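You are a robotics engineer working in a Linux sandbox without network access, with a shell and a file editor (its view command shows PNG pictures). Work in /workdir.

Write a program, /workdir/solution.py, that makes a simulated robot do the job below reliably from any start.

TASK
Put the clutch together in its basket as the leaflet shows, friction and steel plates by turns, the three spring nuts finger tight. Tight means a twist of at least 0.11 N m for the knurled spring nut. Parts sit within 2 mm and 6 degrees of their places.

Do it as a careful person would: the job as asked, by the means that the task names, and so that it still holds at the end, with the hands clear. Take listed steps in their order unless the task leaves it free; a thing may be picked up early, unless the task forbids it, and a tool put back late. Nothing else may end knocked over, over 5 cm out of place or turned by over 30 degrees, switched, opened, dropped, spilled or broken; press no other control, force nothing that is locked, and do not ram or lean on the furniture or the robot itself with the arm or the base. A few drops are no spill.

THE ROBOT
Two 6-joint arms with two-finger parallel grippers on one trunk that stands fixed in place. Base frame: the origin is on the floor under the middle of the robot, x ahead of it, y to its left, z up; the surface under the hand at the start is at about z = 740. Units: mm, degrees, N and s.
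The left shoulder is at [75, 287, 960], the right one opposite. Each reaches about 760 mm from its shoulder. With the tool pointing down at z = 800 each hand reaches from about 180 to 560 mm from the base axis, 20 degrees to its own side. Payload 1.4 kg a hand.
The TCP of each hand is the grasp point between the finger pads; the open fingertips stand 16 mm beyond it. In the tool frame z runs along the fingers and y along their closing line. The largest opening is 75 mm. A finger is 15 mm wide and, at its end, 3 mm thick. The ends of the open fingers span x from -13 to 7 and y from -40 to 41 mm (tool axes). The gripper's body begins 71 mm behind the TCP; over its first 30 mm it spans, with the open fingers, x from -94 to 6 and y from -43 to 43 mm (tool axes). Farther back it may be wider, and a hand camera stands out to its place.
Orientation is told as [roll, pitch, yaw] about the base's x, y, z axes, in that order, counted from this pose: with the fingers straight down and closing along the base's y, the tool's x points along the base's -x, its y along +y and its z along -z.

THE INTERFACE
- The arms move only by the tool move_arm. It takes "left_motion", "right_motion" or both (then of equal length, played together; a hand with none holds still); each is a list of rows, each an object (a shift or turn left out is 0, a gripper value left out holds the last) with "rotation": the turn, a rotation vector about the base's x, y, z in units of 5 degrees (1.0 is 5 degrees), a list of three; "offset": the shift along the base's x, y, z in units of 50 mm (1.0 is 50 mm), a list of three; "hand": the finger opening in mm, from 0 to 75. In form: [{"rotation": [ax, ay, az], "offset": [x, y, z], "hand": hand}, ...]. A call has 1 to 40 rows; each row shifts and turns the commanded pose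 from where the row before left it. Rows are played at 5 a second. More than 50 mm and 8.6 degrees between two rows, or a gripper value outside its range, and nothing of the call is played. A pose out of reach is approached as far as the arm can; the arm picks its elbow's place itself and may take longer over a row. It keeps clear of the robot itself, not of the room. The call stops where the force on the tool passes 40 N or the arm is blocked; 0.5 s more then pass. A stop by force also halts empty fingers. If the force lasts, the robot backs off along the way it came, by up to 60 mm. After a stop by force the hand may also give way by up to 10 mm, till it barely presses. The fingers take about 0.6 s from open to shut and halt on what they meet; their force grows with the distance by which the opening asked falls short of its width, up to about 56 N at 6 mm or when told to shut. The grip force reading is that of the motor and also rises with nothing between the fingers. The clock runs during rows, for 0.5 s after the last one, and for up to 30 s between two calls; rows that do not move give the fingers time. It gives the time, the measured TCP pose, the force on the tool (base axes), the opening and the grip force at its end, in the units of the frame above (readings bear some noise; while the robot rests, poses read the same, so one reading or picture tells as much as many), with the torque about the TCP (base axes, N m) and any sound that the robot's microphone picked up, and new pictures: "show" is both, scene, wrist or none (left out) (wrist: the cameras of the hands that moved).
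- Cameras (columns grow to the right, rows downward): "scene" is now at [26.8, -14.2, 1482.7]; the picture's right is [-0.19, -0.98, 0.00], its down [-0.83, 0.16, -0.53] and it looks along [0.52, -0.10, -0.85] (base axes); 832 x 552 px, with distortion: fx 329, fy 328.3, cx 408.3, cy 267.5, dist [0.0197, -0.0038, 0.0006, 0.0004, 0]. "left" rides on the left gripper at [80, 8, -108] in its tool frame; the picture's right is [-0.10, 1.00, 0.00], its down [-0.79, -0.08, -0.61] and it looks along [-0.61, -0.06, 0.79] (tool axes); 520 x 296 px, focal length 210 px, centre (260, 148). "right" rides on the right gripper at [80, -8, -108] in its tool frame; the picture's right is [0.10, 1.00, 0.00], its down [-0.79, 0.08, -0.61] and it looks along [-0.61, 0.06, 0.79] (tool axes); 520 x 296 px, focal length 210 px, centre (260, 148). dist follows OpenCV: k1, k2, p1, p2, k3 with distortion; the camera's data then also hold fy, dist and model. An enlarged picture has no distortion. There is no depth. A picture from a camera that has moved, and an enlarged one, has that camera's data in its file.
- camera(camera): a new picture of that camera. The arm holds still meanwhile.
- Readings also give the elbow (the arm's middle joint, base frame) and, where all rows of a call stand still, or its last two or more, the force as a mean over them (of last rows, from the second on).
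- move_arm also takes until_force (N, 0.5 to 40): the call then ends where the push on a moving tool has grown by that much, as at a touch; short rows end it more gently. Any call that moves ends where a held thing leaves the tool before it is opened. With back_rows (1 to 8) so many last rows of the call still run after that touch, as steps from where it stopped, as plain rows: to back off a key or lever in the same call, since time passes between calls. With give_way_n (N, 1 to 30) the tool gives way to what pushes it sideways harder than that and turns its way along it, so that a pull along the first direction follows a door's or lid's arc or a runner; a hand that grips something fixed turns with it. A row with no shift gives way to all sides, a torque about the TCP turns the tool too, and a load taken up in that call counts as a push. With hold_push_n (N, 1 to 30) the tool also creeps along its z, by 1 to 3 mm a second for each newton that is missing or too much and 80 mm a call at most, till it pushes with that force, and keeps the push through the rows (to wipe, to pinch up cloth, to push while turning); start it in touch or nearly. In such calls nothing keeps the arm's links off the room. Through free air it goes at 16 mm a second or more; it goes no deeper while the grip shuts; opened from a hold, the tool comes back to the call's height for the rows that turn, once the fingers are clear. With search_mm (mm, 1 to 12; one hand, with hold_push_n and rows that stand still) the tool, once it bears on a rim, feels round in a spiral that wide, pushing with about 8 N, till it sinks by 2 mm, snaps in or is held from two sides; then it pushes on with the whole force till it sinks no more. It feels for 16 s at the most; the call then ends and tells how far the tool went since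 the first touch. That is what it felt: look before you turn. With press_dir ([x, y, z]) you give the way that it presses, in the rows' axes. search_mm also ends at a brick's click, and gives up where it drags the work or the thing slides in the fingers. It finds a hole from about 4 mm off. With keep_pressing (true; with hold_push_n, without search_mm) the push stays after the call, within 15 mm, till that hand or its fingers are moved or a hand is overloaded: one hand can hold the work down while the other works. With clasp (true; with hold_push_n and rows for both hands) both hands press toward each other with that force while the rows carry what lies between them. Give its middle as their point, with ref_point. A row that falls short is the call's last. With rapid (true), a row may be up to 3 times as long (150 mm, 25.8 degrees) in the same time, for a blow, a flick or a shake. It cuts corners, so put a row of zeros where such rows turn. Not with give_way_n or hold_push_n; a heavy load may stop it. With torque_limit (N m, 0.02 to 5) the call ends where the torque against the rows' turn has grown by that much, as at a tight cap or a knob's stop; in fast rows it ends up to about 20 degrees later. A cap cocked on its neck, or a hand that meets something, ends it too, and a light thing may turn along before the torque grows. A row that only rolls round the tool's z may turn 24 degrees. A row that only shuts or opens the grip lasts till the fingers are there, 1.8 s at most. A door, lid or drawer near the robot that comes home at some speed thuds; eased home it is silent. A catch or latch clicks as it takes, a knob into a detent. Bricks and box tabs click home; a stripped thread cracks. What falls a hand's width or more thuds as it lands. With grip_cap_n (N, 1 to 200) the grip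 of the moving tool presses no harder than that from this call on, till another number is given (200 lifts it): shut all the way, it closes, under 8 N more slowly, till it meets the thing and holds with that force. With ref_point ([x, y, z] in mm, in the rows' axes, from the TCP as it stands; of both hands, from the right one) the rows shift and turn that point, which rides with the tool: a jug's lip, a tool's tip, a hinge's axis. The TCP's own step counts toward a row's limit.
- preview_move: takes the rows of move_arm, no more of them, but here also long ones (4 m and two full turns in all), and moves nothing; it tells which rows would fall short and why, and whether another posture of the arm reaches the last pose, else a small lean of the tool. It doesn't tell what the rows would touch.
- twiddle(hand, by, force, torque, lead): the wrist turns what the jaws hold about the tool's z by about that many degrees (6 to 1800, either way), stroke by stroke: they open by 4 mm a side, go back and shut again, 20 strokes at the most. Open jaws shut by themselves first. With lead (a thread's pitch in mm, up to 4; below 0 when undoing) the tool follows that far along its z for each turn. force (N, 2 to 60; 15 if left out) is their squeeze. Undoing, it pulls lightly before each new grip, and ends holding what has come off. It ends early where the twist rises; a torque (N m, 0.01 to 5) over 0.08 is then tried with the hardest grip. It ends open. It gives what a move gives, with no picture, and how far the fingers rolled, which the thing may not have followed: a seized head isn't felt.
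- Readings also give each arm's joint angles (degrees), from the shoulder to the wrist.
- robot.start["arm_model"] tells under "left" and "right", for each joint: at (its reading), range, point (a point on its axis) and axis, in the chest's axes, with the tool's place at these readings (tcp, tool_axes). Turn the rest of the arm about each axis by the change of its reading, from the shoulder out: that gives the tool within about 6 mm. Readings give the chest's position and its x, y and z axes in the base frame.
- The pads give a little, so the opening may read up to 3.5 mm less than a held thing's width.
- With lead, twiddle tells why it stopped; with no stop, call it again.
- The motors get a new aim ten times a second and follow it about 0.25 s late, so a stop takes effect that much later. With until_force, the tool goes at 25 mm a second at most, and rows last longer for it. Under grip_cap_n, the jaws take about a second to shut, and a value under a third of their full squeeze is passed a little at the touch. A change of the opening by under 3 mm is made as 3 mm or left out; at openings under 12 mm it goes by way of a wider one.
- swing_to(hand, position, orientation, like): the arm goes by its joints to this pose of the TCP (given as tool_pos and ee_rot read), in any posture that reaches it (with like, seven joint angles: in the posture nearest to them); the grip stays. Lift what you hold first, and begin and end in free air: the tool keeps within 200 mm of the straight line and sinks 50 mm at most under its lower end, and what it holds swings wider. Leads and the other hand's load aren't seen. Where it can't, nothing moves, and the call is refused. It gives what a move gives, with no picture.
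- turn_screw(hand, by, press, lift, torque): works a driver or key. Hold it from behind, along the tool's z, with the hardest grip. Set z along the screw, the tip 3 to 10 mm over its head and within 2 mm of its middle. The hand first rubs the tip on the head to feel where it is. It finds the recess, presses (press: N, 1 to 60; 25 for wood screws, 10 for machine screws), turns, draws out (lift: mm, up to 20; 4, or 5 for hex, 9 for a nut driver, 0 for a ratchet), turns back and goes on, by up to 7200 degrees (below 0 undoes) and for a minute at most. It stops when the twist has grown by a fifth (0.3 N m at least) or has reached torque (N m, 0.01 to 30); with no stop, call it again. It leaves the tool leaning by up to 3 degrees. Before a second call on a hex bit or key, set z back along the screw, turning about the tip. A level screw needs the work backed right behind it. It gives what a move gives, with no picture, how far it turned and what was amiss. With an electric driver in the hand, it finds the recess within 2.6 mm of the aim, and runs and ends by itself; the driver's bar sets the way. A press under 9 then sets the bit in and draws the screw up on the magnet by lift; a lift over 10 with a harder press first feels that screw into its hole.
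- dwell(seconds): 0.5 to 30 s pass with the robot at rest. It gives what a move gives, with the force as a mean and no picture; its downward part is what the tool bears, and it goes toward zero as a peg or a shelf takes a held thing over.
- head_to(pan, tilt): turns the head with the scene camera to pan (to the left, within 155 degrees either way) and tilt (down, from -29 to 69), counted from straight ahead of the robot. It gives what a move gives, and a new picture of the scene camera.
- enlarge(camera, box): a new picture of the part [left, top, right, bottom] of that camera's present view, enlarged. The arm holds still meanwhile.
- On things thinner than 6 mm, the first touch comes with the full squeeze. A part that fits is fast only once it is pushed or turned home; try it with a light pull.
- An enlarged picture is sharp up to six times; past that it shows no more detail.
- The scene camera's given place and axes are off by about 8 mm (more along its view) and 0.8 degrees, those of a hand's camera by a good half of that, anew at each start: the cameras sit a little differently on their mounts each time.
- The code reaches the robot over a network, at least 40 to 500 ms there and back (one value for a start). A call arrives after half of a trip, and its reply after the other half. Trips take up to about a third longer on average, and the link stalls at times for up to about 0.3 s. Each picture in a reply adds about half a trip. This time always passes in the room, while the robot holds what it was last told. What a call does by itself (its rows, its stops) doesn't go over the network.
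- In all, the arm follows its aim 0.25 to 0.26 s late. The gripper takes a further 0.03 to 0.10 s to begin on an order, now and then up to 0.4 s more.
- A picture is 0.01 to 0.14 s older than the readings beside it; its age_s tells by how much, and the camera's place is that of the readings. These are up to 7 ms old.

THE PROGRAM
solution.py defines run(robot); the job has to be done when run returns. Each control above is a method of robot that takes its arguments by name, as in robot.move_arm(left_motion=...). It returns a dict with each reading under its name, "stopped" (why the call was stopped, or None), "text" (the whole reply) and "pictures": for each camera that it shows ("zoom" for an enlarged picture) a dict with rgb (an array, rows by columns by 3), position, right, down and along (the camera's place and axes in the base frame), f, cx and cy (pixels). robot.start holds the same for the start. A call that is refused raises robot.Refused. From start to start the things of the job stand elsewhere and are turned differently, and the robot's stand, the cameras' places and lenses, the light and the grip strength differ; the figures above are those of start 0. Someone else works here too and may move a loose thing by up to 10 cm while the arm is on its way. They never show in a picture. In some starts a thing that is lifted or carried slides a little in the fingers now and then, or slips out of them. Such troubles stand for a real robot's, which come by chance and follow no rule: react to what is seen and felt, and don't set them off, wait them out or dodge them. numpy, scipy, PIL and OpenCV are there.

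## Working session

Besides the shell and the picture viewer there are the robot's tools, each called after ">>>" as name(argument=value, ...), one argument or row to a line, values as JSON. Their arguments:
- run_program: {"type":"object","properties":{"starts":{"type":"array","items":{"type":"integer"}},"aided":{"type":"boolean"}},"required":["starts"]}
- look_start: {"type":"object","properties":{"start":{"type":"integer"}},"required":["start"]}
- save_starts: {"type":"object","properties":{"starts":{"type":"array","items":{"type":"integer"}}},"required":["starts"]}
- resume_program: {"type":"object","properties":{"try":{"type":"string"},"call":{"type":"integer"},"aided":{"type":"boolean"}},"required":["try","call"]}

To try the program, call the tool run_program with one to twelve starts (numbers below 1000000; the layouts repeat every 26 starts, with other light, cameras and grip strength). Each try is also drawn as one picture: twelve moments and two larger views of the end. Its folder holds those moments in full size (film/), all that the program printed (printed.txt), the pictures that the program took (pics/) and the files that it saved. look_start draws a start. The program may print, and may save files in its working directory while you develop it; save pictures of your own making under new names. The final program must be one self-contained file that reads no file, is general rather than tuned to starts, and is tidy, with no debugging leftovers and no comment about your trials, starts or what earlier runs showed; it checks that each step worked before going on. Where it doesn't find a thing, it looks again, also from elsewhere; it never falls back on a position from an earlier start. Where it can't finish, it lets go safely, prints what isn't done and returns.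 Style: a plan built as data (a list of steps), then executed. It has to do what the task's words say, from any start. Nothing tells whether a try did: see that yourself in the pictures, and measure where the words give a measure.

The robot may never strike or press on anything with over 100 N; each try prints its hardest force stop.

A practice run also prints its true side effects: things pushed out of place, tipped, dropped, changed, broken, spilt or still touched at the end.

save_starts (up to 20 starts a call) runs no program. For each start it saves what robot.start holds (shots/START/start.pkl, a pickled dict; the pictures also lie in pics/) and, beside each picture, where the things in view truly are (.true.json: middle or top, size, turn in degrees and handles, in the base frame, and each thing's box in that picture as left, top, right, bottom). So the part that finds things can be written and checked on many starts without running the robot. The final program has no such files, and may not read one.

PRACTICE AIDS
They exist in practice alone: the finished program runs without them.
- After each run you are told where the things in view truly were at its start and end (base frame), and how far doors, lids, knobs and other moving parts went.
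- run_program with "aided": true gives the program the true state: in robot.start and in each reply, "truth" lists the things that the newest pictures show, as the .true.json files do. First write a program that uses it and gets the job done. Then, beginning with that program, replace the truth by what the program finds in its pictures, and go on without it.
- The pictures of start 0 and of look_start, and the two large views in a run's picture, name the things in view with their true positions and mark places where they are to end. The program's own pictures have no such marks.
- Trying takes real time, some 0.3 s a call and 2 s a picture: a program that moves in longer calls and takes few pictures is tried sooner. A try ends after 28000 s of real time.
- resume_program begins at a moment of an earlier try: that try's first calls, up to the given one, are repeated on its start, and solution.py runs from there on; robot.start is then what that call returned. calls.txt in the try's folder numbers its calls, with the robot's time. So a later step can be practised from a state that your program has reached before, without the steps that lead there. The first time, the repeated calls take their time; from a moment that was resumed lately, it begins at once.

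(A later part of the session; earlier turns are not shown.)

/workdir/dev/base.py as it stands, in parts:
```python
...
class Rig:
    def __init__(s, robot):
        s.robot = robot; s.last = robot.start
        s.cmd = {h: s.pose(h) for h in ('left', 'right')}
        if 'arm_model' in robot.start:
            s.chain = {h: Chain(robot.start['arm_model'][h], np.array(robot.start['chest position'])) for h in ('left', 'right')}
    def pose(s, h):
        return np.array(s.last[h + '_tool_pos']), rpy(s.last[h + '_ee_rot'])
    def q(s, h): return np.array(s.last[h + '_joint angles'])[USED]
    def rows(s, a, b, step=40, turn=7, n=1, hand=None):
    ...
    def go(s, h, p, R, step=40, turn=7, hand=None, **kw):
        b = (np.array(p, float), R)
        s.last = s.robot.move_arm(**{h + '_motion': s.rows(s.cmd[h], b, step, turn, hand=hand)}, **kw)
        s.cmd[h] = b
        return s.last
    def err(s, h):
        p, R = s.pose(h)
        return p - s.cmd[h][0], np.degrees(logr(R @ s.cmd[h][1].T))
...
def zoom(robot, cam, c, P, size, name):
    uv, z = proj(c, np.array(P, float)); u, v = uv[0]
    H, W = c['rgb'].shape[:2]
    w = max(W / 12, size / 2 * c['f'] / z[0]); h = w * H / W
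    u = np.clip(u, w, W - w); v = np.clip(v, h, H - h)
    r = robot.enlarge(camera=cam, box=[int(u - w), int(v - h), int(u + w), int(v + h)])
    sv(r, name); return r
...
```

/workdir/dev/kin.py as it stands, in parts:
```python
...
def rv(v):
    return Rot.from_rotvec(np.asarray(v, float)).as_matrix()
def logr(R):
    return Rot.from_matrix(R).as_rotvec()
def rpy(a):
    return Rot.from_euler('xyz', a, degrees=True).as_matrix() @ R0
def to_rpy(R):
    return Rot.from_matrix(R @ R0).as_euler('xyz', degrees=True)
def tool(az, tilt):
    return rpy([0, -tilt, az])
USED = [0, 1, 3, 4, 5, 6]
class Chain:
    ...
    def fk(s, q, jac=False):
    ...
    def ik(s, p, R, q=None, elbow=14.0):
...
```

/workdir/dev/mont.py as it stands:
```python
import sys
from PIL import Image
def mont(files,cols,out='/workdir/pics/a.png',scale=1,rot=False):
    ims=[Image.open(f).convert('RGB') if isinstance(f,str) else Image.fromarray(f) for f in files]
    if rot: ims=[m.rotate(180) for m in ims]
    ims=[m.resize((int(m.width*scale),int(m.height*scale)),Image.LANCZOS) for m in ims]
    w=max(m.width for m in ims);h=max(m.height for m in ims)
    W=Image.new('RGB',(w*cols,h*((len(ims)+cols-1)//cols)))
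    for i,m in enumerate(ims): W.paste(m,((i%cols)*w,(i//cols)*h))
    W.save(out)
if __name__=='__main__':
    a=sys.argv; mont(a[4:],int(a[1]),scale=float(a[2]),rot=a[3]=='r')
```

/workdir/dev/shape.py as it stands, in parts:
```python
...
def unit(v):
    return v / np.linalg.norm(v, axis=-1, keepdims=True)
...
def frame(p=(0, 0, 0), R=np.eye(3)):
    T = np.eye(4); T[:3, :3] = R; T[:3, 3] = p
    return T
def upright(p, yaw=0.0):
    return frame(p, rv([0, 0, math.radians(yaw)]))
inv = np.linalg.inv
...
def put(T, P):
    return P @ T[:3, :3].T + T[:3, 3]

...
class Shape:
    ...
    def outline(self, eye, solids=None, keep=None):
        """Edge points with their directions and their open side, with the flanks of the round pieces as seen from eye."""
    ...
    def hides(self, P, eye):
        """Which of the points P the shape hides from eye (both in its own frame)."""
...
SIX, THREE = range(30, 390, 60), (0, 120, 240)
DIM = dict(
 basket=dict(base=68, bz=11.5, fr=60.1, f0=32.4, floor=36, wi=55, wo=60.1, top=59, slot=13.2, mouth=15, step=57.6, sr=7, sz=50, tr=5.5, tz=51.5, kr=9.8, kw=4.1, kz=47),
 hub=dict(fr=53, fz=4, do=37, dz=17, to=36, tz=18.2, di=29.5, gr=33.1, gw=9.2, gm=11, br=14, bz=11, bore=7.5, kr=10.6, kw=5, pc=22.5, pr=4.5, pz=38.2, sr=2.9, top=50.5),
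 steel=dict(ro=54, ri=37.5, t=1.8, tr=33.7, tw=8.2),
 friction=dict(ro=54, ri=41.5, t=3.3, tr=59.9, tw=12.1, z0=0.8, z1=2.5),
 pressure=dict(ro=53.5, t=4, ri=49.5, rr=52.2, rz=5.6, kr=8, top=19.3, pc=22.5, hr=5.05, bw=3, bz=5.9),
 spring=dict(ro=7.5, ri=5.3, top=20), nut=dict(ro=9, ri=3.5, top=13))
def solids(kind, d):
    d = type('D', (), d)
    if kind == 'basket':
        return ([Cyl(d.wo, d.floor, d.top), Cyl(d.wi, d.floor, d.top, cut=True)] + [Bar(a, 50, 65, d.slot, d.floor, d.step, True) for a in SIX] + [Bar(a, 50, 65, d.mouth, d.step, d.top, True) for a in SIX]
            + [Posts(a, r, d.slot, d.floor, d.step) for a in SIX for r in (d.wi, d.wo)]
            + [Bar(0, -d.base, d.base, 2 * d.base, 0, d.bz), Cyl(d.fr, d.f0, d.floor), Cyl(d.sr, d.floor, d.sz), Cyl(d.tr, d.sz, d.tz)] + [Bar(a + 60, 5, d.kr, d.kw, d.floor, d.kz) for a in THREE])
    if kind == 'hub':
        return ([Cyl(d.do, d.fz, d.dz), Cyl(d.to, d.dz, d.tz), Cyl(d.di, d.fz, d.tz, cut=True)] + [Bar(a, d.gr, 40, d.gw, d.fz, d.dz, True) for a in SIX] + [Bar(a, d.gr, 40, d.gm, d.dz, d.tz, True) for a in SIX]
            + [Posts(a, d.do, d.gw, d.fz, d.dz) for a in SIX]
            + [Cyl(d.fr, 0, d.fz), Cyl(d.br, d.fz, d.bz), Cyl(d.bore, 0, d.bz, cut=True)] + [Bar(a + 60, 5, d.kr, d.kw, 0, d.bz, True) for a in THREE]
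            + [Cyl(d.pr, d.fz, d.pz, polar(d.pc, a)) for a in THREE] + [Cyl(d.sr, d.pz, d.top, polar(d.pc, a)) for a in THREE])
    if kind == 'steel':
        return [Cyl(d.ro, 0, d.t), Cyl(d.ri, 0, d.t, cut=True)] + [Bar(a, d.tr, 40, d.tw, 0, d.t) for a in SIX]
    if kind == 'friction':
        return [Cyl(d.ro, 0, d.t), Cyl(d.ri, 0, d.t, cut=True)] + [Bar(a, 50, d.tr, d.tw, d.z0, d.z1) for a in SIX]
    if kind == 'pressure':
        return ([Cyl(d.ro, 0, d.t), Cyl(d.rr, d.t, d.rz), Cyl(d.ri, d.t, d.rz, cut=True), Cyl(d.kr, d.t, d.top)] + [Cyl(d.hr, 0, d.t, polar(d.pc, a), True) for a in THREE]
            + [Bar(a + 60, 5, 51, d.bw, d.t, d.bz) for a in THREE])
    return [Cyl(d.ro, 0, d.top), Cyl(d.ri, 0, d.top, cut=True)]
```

View /workdir/pics/a.png

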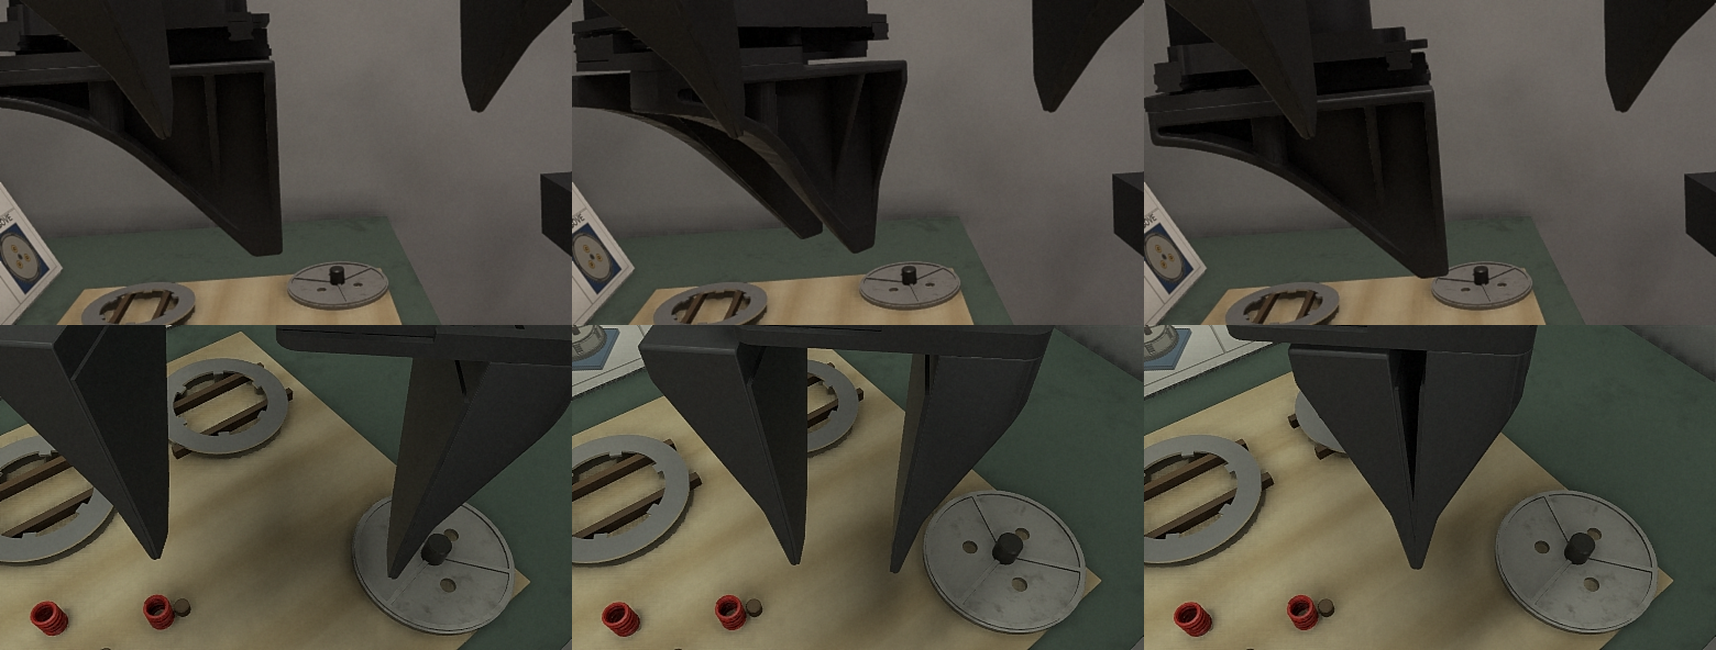

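```bash
cd /workdir/dev; python3 - <<'E'
s=open('shape.py').read()
a=s.index('DIM = dict(');b=s.index('def solids')
s=s[:a]+'''DIM = dict(
 basket=dict(base=68, bz=11.4, fr=60.1, f0=32.4, floor=36, wi=55, wo=60.15, top=59.1, slot=13.2, mouth=15.4, step=57.2, sr=7, sz=50.4, tr=5.4, tz=52, kr=9.8, kw=4.1, kz=47.1),
 hub=dict(fr=53, fz=4, do=37, dz=17, to=36.05, tz=18.25, di=29.45, gr=33.05, gw=9.1, gm=10.8, br=14, bz=11, bore=7.4, kr=10.25, kw=4.8, pc=22.5, pr=4.5, pz=38.3, sr=2.9, top=50.3),
 steel=dict(ro=54, ri=37.75, t=1.9, tr=33.75, tw=8.15),
 friction=dict(ro=54, ri=41.5, t=3.2, tr=59.9, tw=12.1, z0=0.6, z1=2.5),
 pressure=dict(ro=53.5, t=4.1, ri=49.1, rr=52.3, rz=6.2, kr=7.95, top=19.2, pc=22.5, hr=5.05, bw=3, bz=6.15),
 spring=dict(ro=7.5, ri=5.3, top=20), nut=dict(ro=9, ri=3.5, top=13))
'''+s[b:]
open('shape.py','w').write(s)
E
cat > fit.py <<'E'
def nudge(x, pivot):
    """The motion that turns by x[3:] (degrees) about pivot and shifts by x[:3]."""
    R = rv(np.radians(x[3:]))
    return frame(pivot - R @ pivot + x[:3], R)

def spread(shift, turn):
    return np.diag(np.r_[np.broadcast_to(shift, 3), np.broadcast_to(turn, 3)]).astype(float)

class Pose:
    """A frame known up to a small motion basis @ z about pivot, z being standard normal; it may ride on a parent."""
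    def __init__(self, T, basis=None, pivot=None, parent=None):
        self.T0, self.parent = T.copy(), parent
        self.basis = np.zeros((6, 0)) if basis is None else basis
        self.pivot = T[:3, 3].copy() if pivot is None else np.array(pivot, float)
        self.z = np.zeros(self.basis.shape[1])
        self.cov = np.eye(len(self.z))
    def motion(self):
        own = nudge(self.basis @ self.z, self.pivot)
        return own if self.parent is None else self.parent.motion() @ own
    @property
    def T(self):
        return self.motion() @ self.T0
    def line(self):
        return [self] + (self.parent.line() if self.parent else [])
    def rates(self, W, G):
        """How fast the points W move along G with each component of z."""
        return np.c_[G, np.cross(W - put(self.motion(), self.pivot), G) * (math.pi / 180)] @ self.basis

class Body:
    def __init__(self, kind, pose):
        self.kind, self.shape, self.pose = kind, SHAPES[kind], pose

class View:
    def __init__(self, pic, pose=None):
        self.rgb = pic['rgb']
        self.img = cv2.GaussianBlur(np.sqrt(self.rgb.astype('f4') + 8) * 16, (0, 0), 0.9)
        self.f, self.c = np.array([pic['f'], pic.get('fy', pic['f'])]), np.array([pic['cx'], pic['cy']]) - 0.5
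        self.pose = pose or Pose(told(pic))
        self.maps = None
    def local(self, P):
        T = self.pose.T
        return (P - T[:3, 3]) @ T[:3, :3]
    def pixel(self, P):
        Q = self.local(P)
        return self.c + self.f * Q[..., :2] / np.maximum(Q[..., 2:], 1)
    def within(self, uv, margin):
        return ((uv > margin) & (uv < np.array(self.img.shape[1::-1]) - 1 - margin)).all(-1)
    def peaks(self, uv, normal, reach):
        """Offsets and strengths of the three clearest edges across each point."""
        s = np.arange(-reach - 2, reach + 3)
        total = 0
        for t in (-1.5, 0, 1.5):
            xy = ((uv + t * normal[:, ::-1] * [-1, 1])[:, None] + s[:, None] * normal[:, None]).astype('f4')
            total = total + cv2.remap(self.img, xy[..., 0], xy[..., 1], cv2.INTER_LINEAR, borderMode=cv2.BORDER_REPLICATE)
        g = np.linalg.norm(total[:, 2:] - total[:, :-2], axis=2) / (6 * math.sqrt(3))
        a, b, c = g[:, :-2], g[:, 1:-1], g[:, 2:]
        near = cv2.dilate(g, np.ones((1, 9), 'u1'))[:, 1:-1]
        good = np.where((b >= a) & (b > c) & (b > 0.3 * near) & (b > 1), b, 0)
        off = s[2:-2] + np.clip(0.5 * (a - c) / np.minimum(a - 2 * b + c, -1e-6), -1, 1)
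        k = np.argsort(-good, axis=1)[:, :3]
        return np.take_along_axis(off, k, 1), np.take_along_axis(good, k, 1)
    def edge_maps(self):
        """How clearly an edge runs through each place of the picture at half size, for eight directions."""
        if self.maps is None:
            gx, gy = (cv2.Sobel(self.img, cv2.CV_32F, a, 1 - a) / 8 for a in (1, 0))
            xx, xy, yy = (gx * gx).mean(2), (gx * gy).mean(2), (gy * gy).mean(2)
            self.maps = []
            for i in range(8):
                c, s = math.cos(i * math.pi / 8), math.sin(i * math.pi / 8)
                g = np.maximum(c * c * xx + 2 * c * s * xy + s * s * yy, 0)
                m = (g / (xx + yy + 1e-6)) ** 4 * g / (g + 6)
                m = cv2.resize(cv2.GaussianBlur(m, (0, 0), 1.6), None, fx=0.5, fy=0.5, interpolation=cv2.INTER_AREA)
                self.maps.append(m - 0.7 * cv2.blur(m, (15, 15)))
        return self.maps
    def slide(self, uv, normal, reach):
        """The mean edge score of these points for every shift within reach, in steps of two pixels."""
        r = int(reach / 2) + 1
        k = np.round(np.arctan2(normal[:, 1], normal[:, 0]) / math.pi * 8).astype(int) % 8
        score = np.zeros((2 * r + 1, 2 * r + 1), 'f4')
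        inside = self.within(uv, 0)
        for i, m in enumerate(self.edge_maps()):
            m = cv2.copyMakeBorder(m, r, r + 1, r, r + 1, cv2.BORDER_CONSTANT, value=0)
            for u, v in np.round(uv[(k == i) & inside] / 2 - 0.25).astype(int):
                score += m[v:v + 2 * r + 1, u:u + 2 * r + 1]
        g = 2.0 * np.arange(-r, r + 1)
        return score / max(inside.sum(), 0.7 * len(uv), 1), np.stack(np.meshgrid(g, g), -1)

def told(pic):
    return frame(pic['position'], Rot.from_matrix(np.c_[pic['right'], pic['down'], pic['along']]).as_matrix())

class Sight:
    """The edge points of a body that a view shows."""
    def __init__(self, view, body, screens, most=700):
        self.view, self.body = view, body
        eye, T = view.pose.T[:3, 3], body.pose.T
        P, D, F = body.shape.outline(put(inv(T), eye))
        W = put(T, P + 0.35 * F)
        k = np.flatnonzero(view.within(view.pixel(W), 3) & (view.local(W)[:, 2] > 30))
        k = k[::1 + len(k) // (2 * most)]
        for other in screens:
            back = inv(other.pose.T)
            k = k[~other.shape.hides(put(back, W[k]), put(back, eye))]
        self.P, self.D = P[k], D[k]
    def project(self):
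        T = self.body.pose.T
        W = put(T, self.P)
        uv = self.view.pixel(W)
        t = self.view.pixel(W + 0.1 * self.D @ T[:3, :3].T) - uv
        return W, uv, unit(t[:, ::-1] * [1, -1] + 1e-9)
    def rates(self, W, normal, poses):
        """How fast the points move along normal (pixels) with the z of these poses."""
        Q = self.view.local(W)
        n = normal * self.view.f / Q[:, 2:]
        G = np.c_[n, -(n * Q[:, :2]).sum(1) / Q[:, 2]] @ self.view.pose.T[:3, :3].T
        signs = [(p in self.body.pose.line()) - (p in self.view.pose.line()) for p in poses]
        return np.hstack([s * p.rates(W, G) if s else np.zeros((len(W), len(p.z))) for s, p in zip(signs, poses)])
    def match(self, reach, sigma):
        W, uv, normal = self.project()
        off, strength = self.view.peaks(uv, normal, reach)
        w = strength / (strength + 3) * np.exp(-off ** 2 / (2 * sigma ** 2))
        k, every = w.argmax(1), np.arange(len(w))
        return W, normal, off[every, k], w[every, k]
    def score(self):
        return float(self.match(3, 0.9)[3].mean()) if len(self.P) else 0.0

def get_z(poses):
    return np.concatenate([p.z for p in poses])
def set_z(poses, z):
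    for p, part in zip(poses, np.split(z, np.cumsum([len(p.z) for p in poses]))):
        p.z = part

def sights(views, bodies, screens=(), most=700):
    found = [Sight(v, b, list(bodies) + list(screens), most) for v in views for b in bodies]
    return [s for s in found if len(s.P) >= 12]

def refine(seen, poses, sigmas):
    """Draws the model edges onto the picture's edges, with a tolerance (pixels) that narrows from step to step."""
    for sigma in sigmas:
        z = get_z(poses)
        H, g = np.eye(len(z)), -z
        for s in seen:
            W, normal, off, w = s.match(int(2 * sigma + 2), sigma)
            J = s.rates(W, normal, poses)
            w = w / (2 + sigma) ** 2 * 4
            H, g = H + J.T @ (J * w[:, None]), g + J.T @ (off * w)
        set_z(poses, z + np.linalg.solve(H, g))
    cov, at = inv(H), 0
    for p in poses:
        p.cov, at = cov[at:at + len(p.z), at:at + len(p.z)], at + len(p.z)

def total(seen):
    return sum(s.score() * len(s.P) for s in seen) / max(sum(len(s.P) for s in seen), 1)

def search(view, bodies, screens, poses, rng, tries=40, keep=3):
    """Finds the bodies in the view by sliding their edges over it from random guesses, then refines the best guesses."""
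    z0 = get_z(poses)
    seen = sights([view], bodies, screens, 250)
    if not seen:
        return 0.0
    found = []
    for i in range(tries):
        best = max(found, key=lambda f: f[0])[1] if i > tries / 2 else z0
        W = [s.project()[0] for s in seen]
        Ju, Jv = (np.vstack([s.rates(w, np.tile(a, (len(w), 1)), poses) for s, w in zip(seen, W)]).mean(0) for a in np.eye(2))
        A = np.vstack([Ju, Jv])
        S = A @ A.T + 4 * np.eye(2)
        K = A.T @ inv(S)
        z = rng.normal(size=len(z0)) * (0 if i == 0 else 1.1 if best is z0 else 0.5)
        z = best + z - K @ A @ z
        set_z(poses, z)
        if i % 8 == 7:
            seen = sights([view], bodies, screens, 250) or seen
        uv, normal = (np.vstack(a) for a in zip(*[s.project()[1:] for s in seen]))
        step = 1 + len(uv) // 350
        score, shift = view.slide(uv[::step], normal[::step], min(130, 3.3 * math.sqrt(S.diagonal().max())) if best is z0 else 12)
        whole = shift + A @ z
        score = score * (1 - 0.012 * ((whole @ inv(S)) * whole).sum(-1))
        k = np.unravel_index(score.argmax(), score.shape)
        found.append((float(score[k]), z + K @ shift[k]))
    results = []
    for _, z in sorted(found, key=lambda f: -f[0])[:keep]:
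        set_z(poses, z)
        refine(sights([view], bodies, screens, 300), poses, (4, 3, 3, 2, 2))
        seen = sights([view], bodies, screens, 300)
        refine(seen, poses, (2, 1.5, 1.2, 1))
        results.append((total(seen), get_z(poses)))
    score, z = max(results, key=lambda r: r[0])
    set_z(poses, z)
    return score

def draw(view, bodies, screens=(), scale=1):
    im = cv2.resize(view.rgb, None, fx=scale, fy=scale, interpolation=cv2.INTER_CUBIC)
    for s in sights([view], bodies, screens):
        for u, v in (s.project()[1] + 0.5) * scale - 0.5:
            im[int(round(v)), int(round(u))] = (0, 255, 255) if s.body.kind != 'basket' else (255, 255, 0)
    return im
E
cat > env.py <<'E'
import os
os.environ['OMP_NUM_THREADS']=os.environ['OPENBLAS_NUM_THREADS']='1'
import sys,pickle,time
for f in ('kin','base','shape','fit'): exec(open(f'/workdir/dev/{f}.py').read())
from mont import mont
SHAPES={k:Shape(solids(k,DIM[k])) for k in DIM}
E
cat > arm1.py <<'E'
exec(open('env.py').read())
am,log=pickle.load(open('../runs/006_start4/log.pkl','rb'))
B=[Body(k,Pose(upright(p,y))) for k,p,y in [('basket',(565,-100,749),0),('hub',(580,55,749),0),('steel',(580,-255,758),0),('steel',(580,-405,758),0),('friction',(415,55,758),0),('friction',(415,205,758),0),('friction',(580,205,758),0)]]
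rng=np.random.default_rng(0);out=[];ims=[]
for h,r,pic,cmd in log:
    T=told(pic);tp=frame(r[h+'_tool_pos'],rpy(r[h+'_ee_rot']))
    P=Pose(T,spread(6,2.5),put(tp,np.array([-20,0,-150.])))
    if h=='right': P.T0=nudge(np.r_[0,0,0,0,3,3],P.pivot)@T
    v=View(pic,P);t=time.time()
    sc=search(v,B,[],[P],rng,60)
    refine(sights([v],B),[P],(1.5,1,1,.8,.8))
    D=P.T@inv(T)
    print(h,round(sc,2),round(time.time()-t,1),np.array(r[h+'_joint angles'])[USED],put(D,tp[:3,3])-tp[:3,3],np.degrees(logr(D[:3,:3])))
    out.append((h,r,T,P.T,sc,cmd));ims.append(draw(v,B))
pickle.dump((am,out),open('arm4.pkl','wb'))
mont(ims[:3]+ims[28:31],3)
E
python3 arm1.py
```

```text
left 0.51 0.6 [38.1 31.4 76.3 67.5 94.6 48.2] [-4.79  4.    0.96] [0.42 0.26 0.06]
left 0.5 0.5 [ 31.2  13.4 108.4  41.4  83.6 -20.8] [-2.94  7.49  0.1 ] [ 0.68  0.56 -0.25]
left 0.49 0.5 [ 36.4  17.1 101.6  46.2  91.3   5.4] [-3.56  8.14 -0.35] [ 0.38  0.36 -0.11]
left 0.52 0.4 [ 38.4  26.1 101.8   7.9  89.6  -0.4] [-3.05 10.22 -5.64] [0.92 0.57 0.05]
left 0.53 0.4 [ 30.3  46.5  61.7  49.3 100.4  24.9] [-6.27  3.71 -2.02] [ 0.19  0.2  -0.5 ]
left 0.54 0.4 [ 43.1  43.4  69.6  34.5 100.   14.8] [-3.58  8.64 -5.03] [ 0.95  0.53 -0.16]
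left 0.5 0.5 [  1.8   8.2 120.6  37.8  70.3 -56.5] [-2.53  5.83  0.25] [-0.18  0.72 -0.16]
left 0.56 0.5 [ -2.3  31.8  85.5  45.2  66.8 -53.4] [-2.78  4.85 -0.37] [-0.38  0.56 -0.3 ]
left 0.55 0.5 [ 29.8 -20.6 149.9  17.4 106.   23.5] [-6.35  5.13 -2.93] [ 0.31  0.31 -0.27]
left 0.56 0.5 [  9.8  40.9  66.4  58.2  87.3 -12.4] [-5.53  3.75  1.02] [-0.17  0.46 -0.11]
left 0.44 0.4 [16.3 30.5 89.4 59.9 89.4 -9.2] [-3.47  5.86  3.01] [-0.14  0.51  0.12]
left 0.54 0.5 [ 35.7  40.9  68.   50.9 109.9  43.2] [-5.73  5.13 -1.83] [ 0.5   0.29 -0.18]
left 0.52 0.5 [ 24.   45.8  56.2  58.4  86.  -12.7] [-3.71  5.99 -0.29] [ 0.55  0.65 -0.08]
left 0.51 0.5 [ 32.6  17.4 110.   33.8  85.3 -14. ] [-2.72  9.41 -0.95] [0.71 0.56 0.03]
left 0.44 0.4 [ 33.8  52.8  40.9  61.1  80.8 -20.6] [-0.54 10.72 -1.  ] [0.79 0.51 0.16]
left 0.36 0.5 [39.  46.3 68.2 31.5 90.2  0.5] [-4.95 11.37 -3.34] [0.98 0.81 0.1 ]
left 0.41 0.4 [40.2 53.4 49.5 46.5 92.3  3.7] [-6.63  8.73 -0.59] [ 1.05  0.92 -0.04]
left 0.52 0.5 [39.7 53.3 49.5 46.5 92.5  3.9] [-2.42  9.49 -4.2 ] [ 0.79  0.59 -0.19]
left 0.5 0.5 [39.8 55.5 49.5 47.  92.4  3.9] [-2.45  9.98 -5.09] [ 0.88  0.72 -0.12]
left 0.54 0.4 [39.7 53.2 48.8 46.9 92.4  3.9] [-2.43  9.38 -3.56] [ 0.83  0.46 -0.14]
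left 0.51 0.5 [39.8 53.7 49.  47.2 92.4  3.9] [-2.33  9.71 -4.  ] [ 0.81  0.6  -0.11]
left 0.53 0.4 [39.8 53.9 48.3 47.2 92.4  3.9] [-2.01  9.65 -4.07] [ 0.85  0.54 -0.12]
left 0.52 0.4 [39.8 53.9 48.7 47.9 92.4  3.9] [-2.58  9.67 -3.8 ] [ 0.82  0.61 -0.12]
left 0.53 0.4 [39.8 53.9 48.9 46.8 92.5  4.1] [-2.16  9.04 -3.85] [ 0.73  0.45 -0.19]
left 0.53 0.4 [39.8 53.9 48.6 47.4 93.1  4. ] [-2.18  8.52 -4.36] [ 0.87  0.33 -0.1 ]
left 0.53 0.4 [39.9 53.9 48.4 47.5 92.   4.1] [-2.86  8.92 -3.9 ] [ 0.64  0.67 -0.35]
left 0.4 0.4 [39.8 54.1 48.  47.7 92.3  4.5] [-4.86 10.54 -0.79] [1.01 0.92 0.27]
left 0.53 0.4 [39.8 54.1 48.  47.7 92.4  3.8] [-2.1   9.4  -3.86] [ 0.91  0.43 -0.31]
right 0.59 0.3 [-20.1   3.4 117.   46.9  92.7  12.9] [-7.65  8.46  5.05] [2.44 4.6  3.64]
right 0.41 0.4 [ 32.9  26.2  99.4  23.3 111.8  32.2] [ -7.45 -16.5  -10.82] [-3.76  4.73  3.54]
right 0.58 0.5 [ 32.   43.5  68.7  36.3  82.8 -12.9] [ -0.13 -19.78  -9.97] [-2.88  3.18  3.81]
right 0.57 0.4 [  4.   38.9  74.4  49.   85.  -14.5] [-6.69 -7.83 -2.09] [0.39 3.94 3.84]
right 0.61 0.2 [ -4.4   6.  116.4  48.5 110.2  65.1] [-9.5  10.67  0.03] [1.66 5.71 4.09]
right 0.0 0.0 [-19.7  22.9  99.4  56.5  90.1 -36.8] [-7.44 -1.05  1.05] [-0.  3.  3.]
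right 0.58 0.4 [  0.6  50.6  45.8  75.2  81.  -53.4] [-7.81 -9.75 -0.51] [1.24 4.13 3.09]
right 0.0 0.0 [-20.7  23.4  97.2  59.1  89.1 -24.2] [-7.86 -1.18  1.18] [0. 3. 3.]
right 0.59 0.4 [ 5.  33.1 79.5 50.  88.2 -6.1] [-8.48 -9.12 -2.06] [0.23 4.25 3.73]
right 0.55 0.4 [-21.3  37.7  74.7  52.7  70.6 -53.6] [-2.05  0.24 -2.66] [2.24 2.86 3.45]
right 0.57 0.5 [22.3 34.1 84.2 33.8 88.9 -2.2] [ -4.91 -16.4   -7.66] [-1.93  3.87  3.86]
right 0.6 0.4 [-21.1  24.5  98.4  31.9  71.7 -35.6] [-4.18  0.58 -3.94] [1.48 2.76 3.38]
right 0.45 0.2 [-21.2  17.6 101.   57.5  91.3  22.4] [-1.88 10.09  5.64] [1.53 3.8  5.21]
right 0.57 0.4 [ 26.7  54.   40.7  71.4 101.1  40.3] [-16.96 -14.65  -2.48] [-1.98  5.14  3.51]
right 0.53 0.4 [-16.5  45.   58.4  65.6  78.6 -48.7] [-4.76 -0.89 -1.28] [2.2  3.19 3.29]
right 0.56 0.2 [-20.7  19.6 104.7  51.2  95.1  45.2] [-6.27 12.83  4.08] [3.3  4.12 4.22]
right 0.57 0.5 [23.4 27.9 92.8 29.2 92.2  2.5] [ -5.62 -14.7   -7.37] [-2.33  3.78  3.97]
right 0.57 0.5 [22.9 28.  92.3 29.3 92.1  2.4] [ -5.08 -17.05  -8.61] [-2.44  3.96  3.55]
right 0.36 0.5 [23.  29.9 92.1 29.8 92.1  2.5] [ -6.82 -17.3   -9.16] [-2.45  4.39  3.43]
right 0.58 0.5 [23.2 27.6 92.1 29.6 92.   2.6] [ -4.57 -16.9   -6.87] [-2.32  3.64  3.72]
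right 0.57 0.5 [23.2 27.9 92.7 29.6 91.9  2.5] [ -5.89 -17.25  -8.95] [-2.39  4.05  3.67]
right 0.6 0.5 [23.3 27.9 91.3 29.6 92.   2.6] [ -5.13 -17.    -9.15] [-2.43  3.91  3.69]
right 0.57 0.5 [23.2 28.1 91.7 30.4 91.9  2.5] [ -5.96 -15.68  -8.54] [-2.33  3.99  3.83]
right 0.58 0.5 [23.3 28.1 92.  28.6 91.9  2.6] [ -4.56 -16.92  -9.18] [-2.42  3.84  3.67]
right 0.58 0.5 [23.2 28.1 92.1 28.9 92.3  2.6] [ -5.22 -16.74  -8.96] [-2.52  3.91  3.67]
right 0.58 0.5 [23.2 28.1 92.  29.1 91.2  2.5] [ -5.34 -15.96  -9.1 ] [-2.32  3.86  3.79]
right 0.35 0.5 [23.2 28.1 92.1 29.1 91.4  2.9] [ -6.49 -18.65  -7.41] [-1.73  4.11  4.64]
right 0.58 0.5 [23.2 28.1 92.1 29.1 91.6  2.2] [ -5.01 -16.33  -9.2 ] [-2.42  3.9   3.77]
```

View /workdir/pics/a.png

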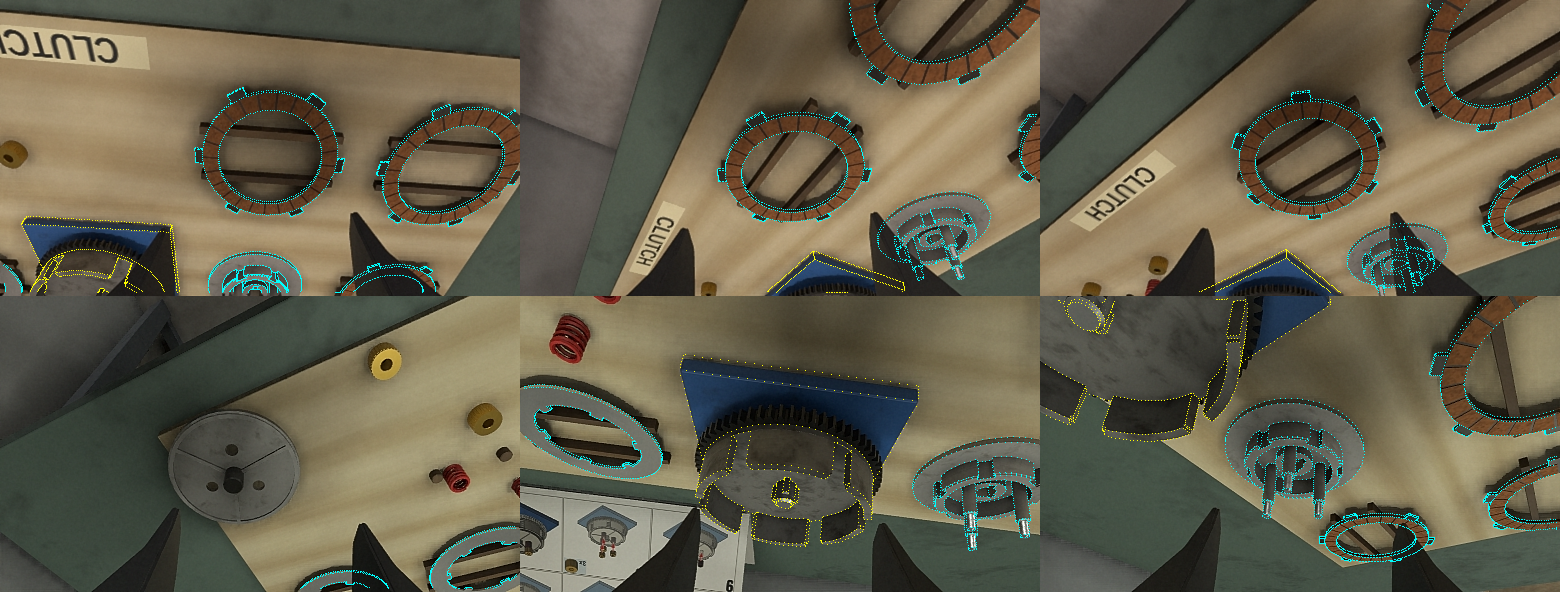

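```bash
cd /workdir/dev; cat > arm2.py <<'E'
exec(open('env.py').read())
am,out=pickle.load(open('arm4.pkl','rb'))
for hand in ('left','right'):
  c=Chain(am[hand],np.array([0,0,960.]))
  rows=[o for o in out if o[0]==hand and o[4]>0.48]
  for terms in (['off'],['off','mount'],['off','mount','sag'],['off','mount','sag','lash'],['off','mount','sag','lash','gain']):
    A=[];b=[]
    for h,r,T,Tt,sc,cmd in rows:
        q=np.array(r[h+'_joint angles'])[USED]; p,R,J=c.fk(q,True); J[3:]*=180/math.pi
        D=Tt@inv(T); tp=np.array(r[h+'_tool_pos'])
        e=np.r_[put(D,tp)-tp,np.degrees(logr(D[:3,:3]))]
        qc=c.ik(*cmd,q)[0]
        cam=T[:3,3]-tp
        M=np.zeros((6,6));M[:3,:3]=R;M[3:,3:]=R;M[:3,3:]=np.cross(R.T,-cam).T*math.pi/180
        g=p+R@np.array([-44,0,-130.]);Jg=J[2]+np.cross(J[3:].T,g-p)[:,2]*math.pi/180
        X={'off':J*2,'mount':M*[3,3,3,.5,.5,.5],'sag':(J*Jg/5)[:,1:5]*.7,'lash':J*np.tanh((qc-q)/.2)*.1,'gain':J*(q-c.at)/100*.5}
        A.append(np.hstack([X[t] for t in terms]));b.append(e)
    w=np.tile([1,1,1,5,5,5],len(A));A=np.vstack(A);b=np.concatenate(b)
    x=np.linalg.solve((A*w[:,None]).T@(A*w[:,None])+np.eye(A.shape[1])*.3,(A*w[:,None]).T@(b*w))
    print(hand,terms,(b-A@x).reshape(-1,6).std(0))
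    if len(terms)>=3:print('     ',x)
E
python3 arm2.py
```

```text
left ['off'] [1.88 1.83 2.01 0.2  0.23 0.13]
left ['off', 'mount'] [0.44 1.3  0.95 0.23 0.18 0.13]
left ['off', 'mount', 'sag'] [0.5  1.23 0.75 0.21 0.13 0.13]
      [-0.13 -0.14 -0.38  0.18  0.08 -0.27  1.11  0.7  -0.63  0.42 -0.37 -0.2  -0.3  -1.56 -1.56  0.6 ]
left ['off', 'mount', 'sag', 'lash'] [0.34 0.78 0.63 0.19 0.11 0.12]
      [-0.08 -0.14 -0.35  0.23  0.06 -0.25  1.14  0.72 -0.73  0.36 -0.5  -0.19 -0.44 -1.32 -1.32  0.23 -1.75 -0.86 -0.02 -0.78 -0.79 -0.7 ]
left ['off', 'mount', 'sag', 'lash', 'gain'] [0.27 0.67 0.57 0.19 0.11 0.13]
      [-0.12 -0.23 -0.52  0.32  0.06 -0.26  1.38  0.72 -0.57  0.34 -0.45 -0.19 -0.66 -1.32 -1.32  0.1  -1.25 -0.88 -0.42 -0.82 -0.78 -0.72 -0.91  0.22  0.7  -0.31  0.08 -0.16]
right ['off'] [3.15 5.63 1.82 0.17 0.24 0.27]
right ['off', 'mount'] [2.1  5.3  1.63 0.14 0.24 0.27]
right ['off', 'mount', 'sag'] [1.68 5.29 0.92 0.14 0.31 0.27]
      [-0.39  1.8  -3.9   3.24 -1.04 -2.06  1.62 -1.9   0.17  0.46 -0.36 -0.16  0.94 -4.78  0.43  1.83]
right ['off', 'mount', 'sag', 'lash'] [1.54 4.86 0.95 0.27 0.25 0.2 ]
      [-0.44  2.03 -4.11  3.26 -1.04 -2.03  1.44 -1.93  0.04  0.18 -1.04 -0.05  1.18 -5.33 -0.4   1.68 -3.06 -0.55 -0.22 -0.79 -4.25 -2.3 ]
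right ['off', 'mount', 'sag', 'lash', 'gain'] [0.91 1.99 0.89 0.18 0.19 0.48]
      [-0.39  2.27 -3.39  2.82 -0.95 -2.03  1.95 -1.71 -2.   -0.06  0.01 -0.04  0.77 -3.22 -2.03  0.29 -1.57 -0.26  0.28 -0.66 -1.46 -3.25 -5.89 -1.65  0.32  2.55  1.24 -1.41]
```

```bash
cd /workdir/dev; python3 - <<'E'
s=open('arm2.py').read()
s=s.replace("for terms in (['off'],['off','mount'],['off','mount','sag'],['off','mount','sag','lash'],['off','mount','sag','lash','gain']):","for terms in (['base','tool'],['off','base','tool'],['off','base','tool','sag'],['off','base','tool','sag','lash'],['off','base','tool','sag','lash','gain']):")
s=s.replace("        X={","        Bm=np.eye(6);Bm[:3,3:]=np.cross(np.eye(3),p-c.pt[0]).T*math.pi/180;Tm=np.zeros((6,6));Tm[:3,:3]=R;Tm[3:,3:]=R\n        X={'base':Bm*[5,5,5,1,1,1],'tool':Tm*[5,5,5,2,2,2],")
s=s.replace(">0.48",">0.5").replace("if len(terms)>=3","if len(terms)==5")
open('arm2.py','w').write(s)
E
python3 arm2.py
```

```text
left ['base', 'tool'] [0.58 1.68 0.67 0.33 0.1  0.13]
left ['off', 'base', 'tool'] [0.42 0.94 0.5  0.1  0.13 0.15]
left ['off', 'base', 'tool', 'sag'] [0.38 0.84 0.38 0.11 0.12 0.14]
left ['off', 'base', 'tool', 'sag', 'lash'] [0.27 0.44 0.31 0.08 0.1  0.08]
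      [-0.03  0.23  0.13  0.1  -0.12 -0.07  0.66 -0.   -0.43  0.04 -1.18  0.02  0.83  0.38 -0.88  0.18  0.01 -0.05 -0.3  -0.56 -0.66 -0.27 -1.78 -0.31 -0.23 -0.59 -0.92 -0.57]
left ['off', 'base', 'tool', 'sag', 'lash', 'gain'] [0.26 0.43 0.28 0.08 0.1  0.08]
right ['base', 'tool'] [3.69 6.55 2.99 1.55 0.46 0.3 ]
right ['off', 'base', 'tool'] [1.18 1.38 1.41 0.15 0.19 0.27]
right ['off', 'base', 'tool', 'sag'] [1.02 1.08 1.11 0.12 0.22 0.26]
right ['off', 'base', 'tool', 'sag', 'lash'] [0.93 0.96 1.06 0.12 0.22 0.21]
      [-0.11 -0.87 -1.01  3.78 -0.94 -1.06  3.77 -0.52 -2.83  0.08 -0.34 -0.05  1.34 -0.96 -1.1   0.14 -0.2  -0.76 -1.51 -0.07  2.04 -0.66 -1.61  0.1   0.36 -0.68 -1.68 -1.46]
right ['off', 'base', 'tool', 'sag', 'lash', 'gain'] [0.85 0.91 0.9  0.09 0.2  0.16]
```

```bash
cd /workdir; python3 - <<'E'
import json
for s in range(13):
    seen={}
    for c in ['scene','left','right']:
        for t in json.load(open(f'shots/{s}/pics/000_{c}.true.json'))['things']:
            if t['tilt']: seen[(t['name'],tuple(t['centre']))]=(t['tilt'],t['size'],t['foot_top_z'])
    if seen: print(s,seen)
E
cat > dev/e4.py <<'E'
def run(robot):
    g = Rig(robot); h='left'; c=g.chain[h]
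    g.go('right',[250,-500,1000],tool(-20,0))
    sc=robot.camera(camera='scene')['pictures']['scene']
    P=np.array([380,30,930.]); d=P-sc['position']; d/=np.linalg.norm(d)
    for name in ('y','x'):
        best=None
        for a in range(0,360,10):
          for s in (1,-1):
            z=rv(d*np.radians(a))@np.cross(d,[0,0,1]); z/=np.linalg.norm(z)
            R=np.c_[np.cross(s*d,z),s*d,z] if name=='y' else np.c_[s*d,np.cross(z,s*d),z]
            q,e=c.ik(P,R)
            if e<0.1 and z[2]<0.1:
                m=np.minimum(q-c.lim[:,0],c.lim[:,1]-q).min()
                if best is None or m>best[0]: best=(m,R,q)
        print(best)
        g.last=robot.swing_to(hand=h,position=list(P),orientation=list(to_rpy(best[1]))); g.cmd[h]=(P,best[1])
        for w in ((0,) if name=='y' else (0,18)):
            g.last=robot.move_arm(left_motion=[{'hand':w}]*3)
            zoom(robot,'scene',sc,P-30*best[1][:,2],210,f'{name}{w}'); pickle.dump(g.pose(h),open(f'{name}{w}p.pkl','wb'))
    P=np.array([570,40,880.]);R=tool(-27,40)
    g.last=robot.swing_to(hand=h,position=list(P),orientation=list(to_rpy(R))); g.cmd[h]=(P,R)
    print(g.err(h))
    q0=c.ik(P,R)[0]; L=[]
    for j in range(6):
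        q=q0.copy()
        for s in [1]*4+[.1]*12+[-.1]*26+[-.05]*12+[.1]*4:
            q[j]+=s*(0.5 if s==1 else 1)
            g.go(h,*c.fk(q))
            L.append((j,q.copy(),c.ik(*g.pose(h),q)[0],g.q(h),g.pose(h),g.last[h+'_contact_force'],g.last[h+'_moment']))
    pickle.dump((robot.start['arm_model'],L),open('j.pkl','wb'))
E
cat dev/kin.py dev/base.py dev/e4.py > solution.py
```

```text
2 {('clutch hub', (671.0, 175.0, 773.0)): (9, [106.0, 106.0, 51.0], [740.0, 807.0])}
9 {('knurled spring nut', (364.0, -287.0, 749.0)): (90, [18.0, 18.0, 13.0], [738.0, 760.0])}
11 {('clutch hub', (719.0, 196.0, 774.0)): (9, [106.0, 106.0, 51.0], [740.0, 807.0])}
12 {('knurled spring nut', (321.0, -139.0, 751.0)): (39, [18.0, 18.0, 13.0], [738.0, 763.0])}
```

>>> run_program(
  starts=[4],
)

```text
start 4: the program ran to its end; ended at 283 s after 359 calls; force stops 0; side effects: none; picture: runs/007_start4/film.png
truly, at the start (base frame, mm): clutch hub middle [580.0, 55.0, 775.0], turned -90.0 degrees; friction plate middle [580.0, 205.0, 760.0], turned -90.0 degrees; steel clutch plate middle [580.0, -255.0, 759.0], turned -90.0 degrees; friction plate middle [415.0, 205.0, 760.0], turned -90.0 degrees; steel clutch plate middle [580.0, -405.0, 759.0], turned -90.0 degrees; friction plate middle [415.0, 55.0, 760.0], turned -90.0 degrees; pressure plate middle [382.0, -440.0, 759.0], turned -172.0 degrees; clutch spring middle [450.0, -190.0, 759.0], turned -90.0 degrees; clutch spring middle [488.0, -225.0, 759.0], turned -79.0 degrees; clutch spring middle [453.0, -277.0, 759.0], turned 37.0 degrees; knurled spring nut middle [428.0, -152.0, 755.0], turned -176.0 degrees; knurled spring nut middle [411.0, -255.0, 755.0], turned 87.0 degrees; knurled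 spring nut middle [343.0, -313.0, 755.0], turned 14.0 degrees; clutch parts board middle [495.0, -100.0, 749.0], turned -90.0 degrees; clutch basket middle [565.0, -100.0, 778.0], turned -90.0 degrees
truly, at the end (base frame, mm): clutch hub middle [580.0, 55.0, 775.0], turned -90.0 degrees; friction plate middle [580.0, 205.0, 760.0], turned -90.0 degrees; steel clutch plate middle [580.0, -255.0, 759.0], turned -90.0 degrees; friction plate middle [415.0, 205.0, 760.0], turned -90.0 degrees; steel clutch plate middle [580.0, -405.0, 759.0], turned -90.0 degrees; friction plate middle [415.0, 55.0, 760.0], turned -90.0 degrees; pressure plate middle [382.0, -440.0, 759.0], turned -172.0 degrees; clutch spring middle [450.0, -190.0, 759.0], turned -90.0 degrees; clutch spring middle [488.0, -225.0, 759.0], turned -79.0 degrees; clutch spring middle [453.0, -277.0, 759.0], turned 37.0 degrees; knurled spring nut middle [428.0, -152.0, 755.0], turned -176.0 degrees; knurled spring nut middle [411.0, -255.0, 755.0], turned 87.0 degrees; knurled spring nut middle [343.0, -313.0, 755.0], turned 14.0 degrees; clutch basket middle [565.0, -100.0, 778.0], turned -90.0 degrees; clutch parts board middle [495.0, -100.0, 749.0], turned -90.0 degrees
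(np.float64(14.966067904348225), array([[-0.84,  0.54, -0.01],
       [ 0.06,  0.07, -1.  ],
       [-0.54, -0.84, -0.09]]), array([ 16.65,  28.83, 126.53, -46.38,  16.97,  39.05]))
(np.float64(18.084876973949623), array([[ 0.54,  0.84, -0.01],
       [ 0.07, -0.06, -1.  ],
       [-0.84,  0.54, -0.09]]), array([ 19.92,  18.15, 141.06, -53.16,  20.08, -47.86]))
(array([0.8, 1.5, 4.8]), array([-0.39, -0.59, -0.36]))
```

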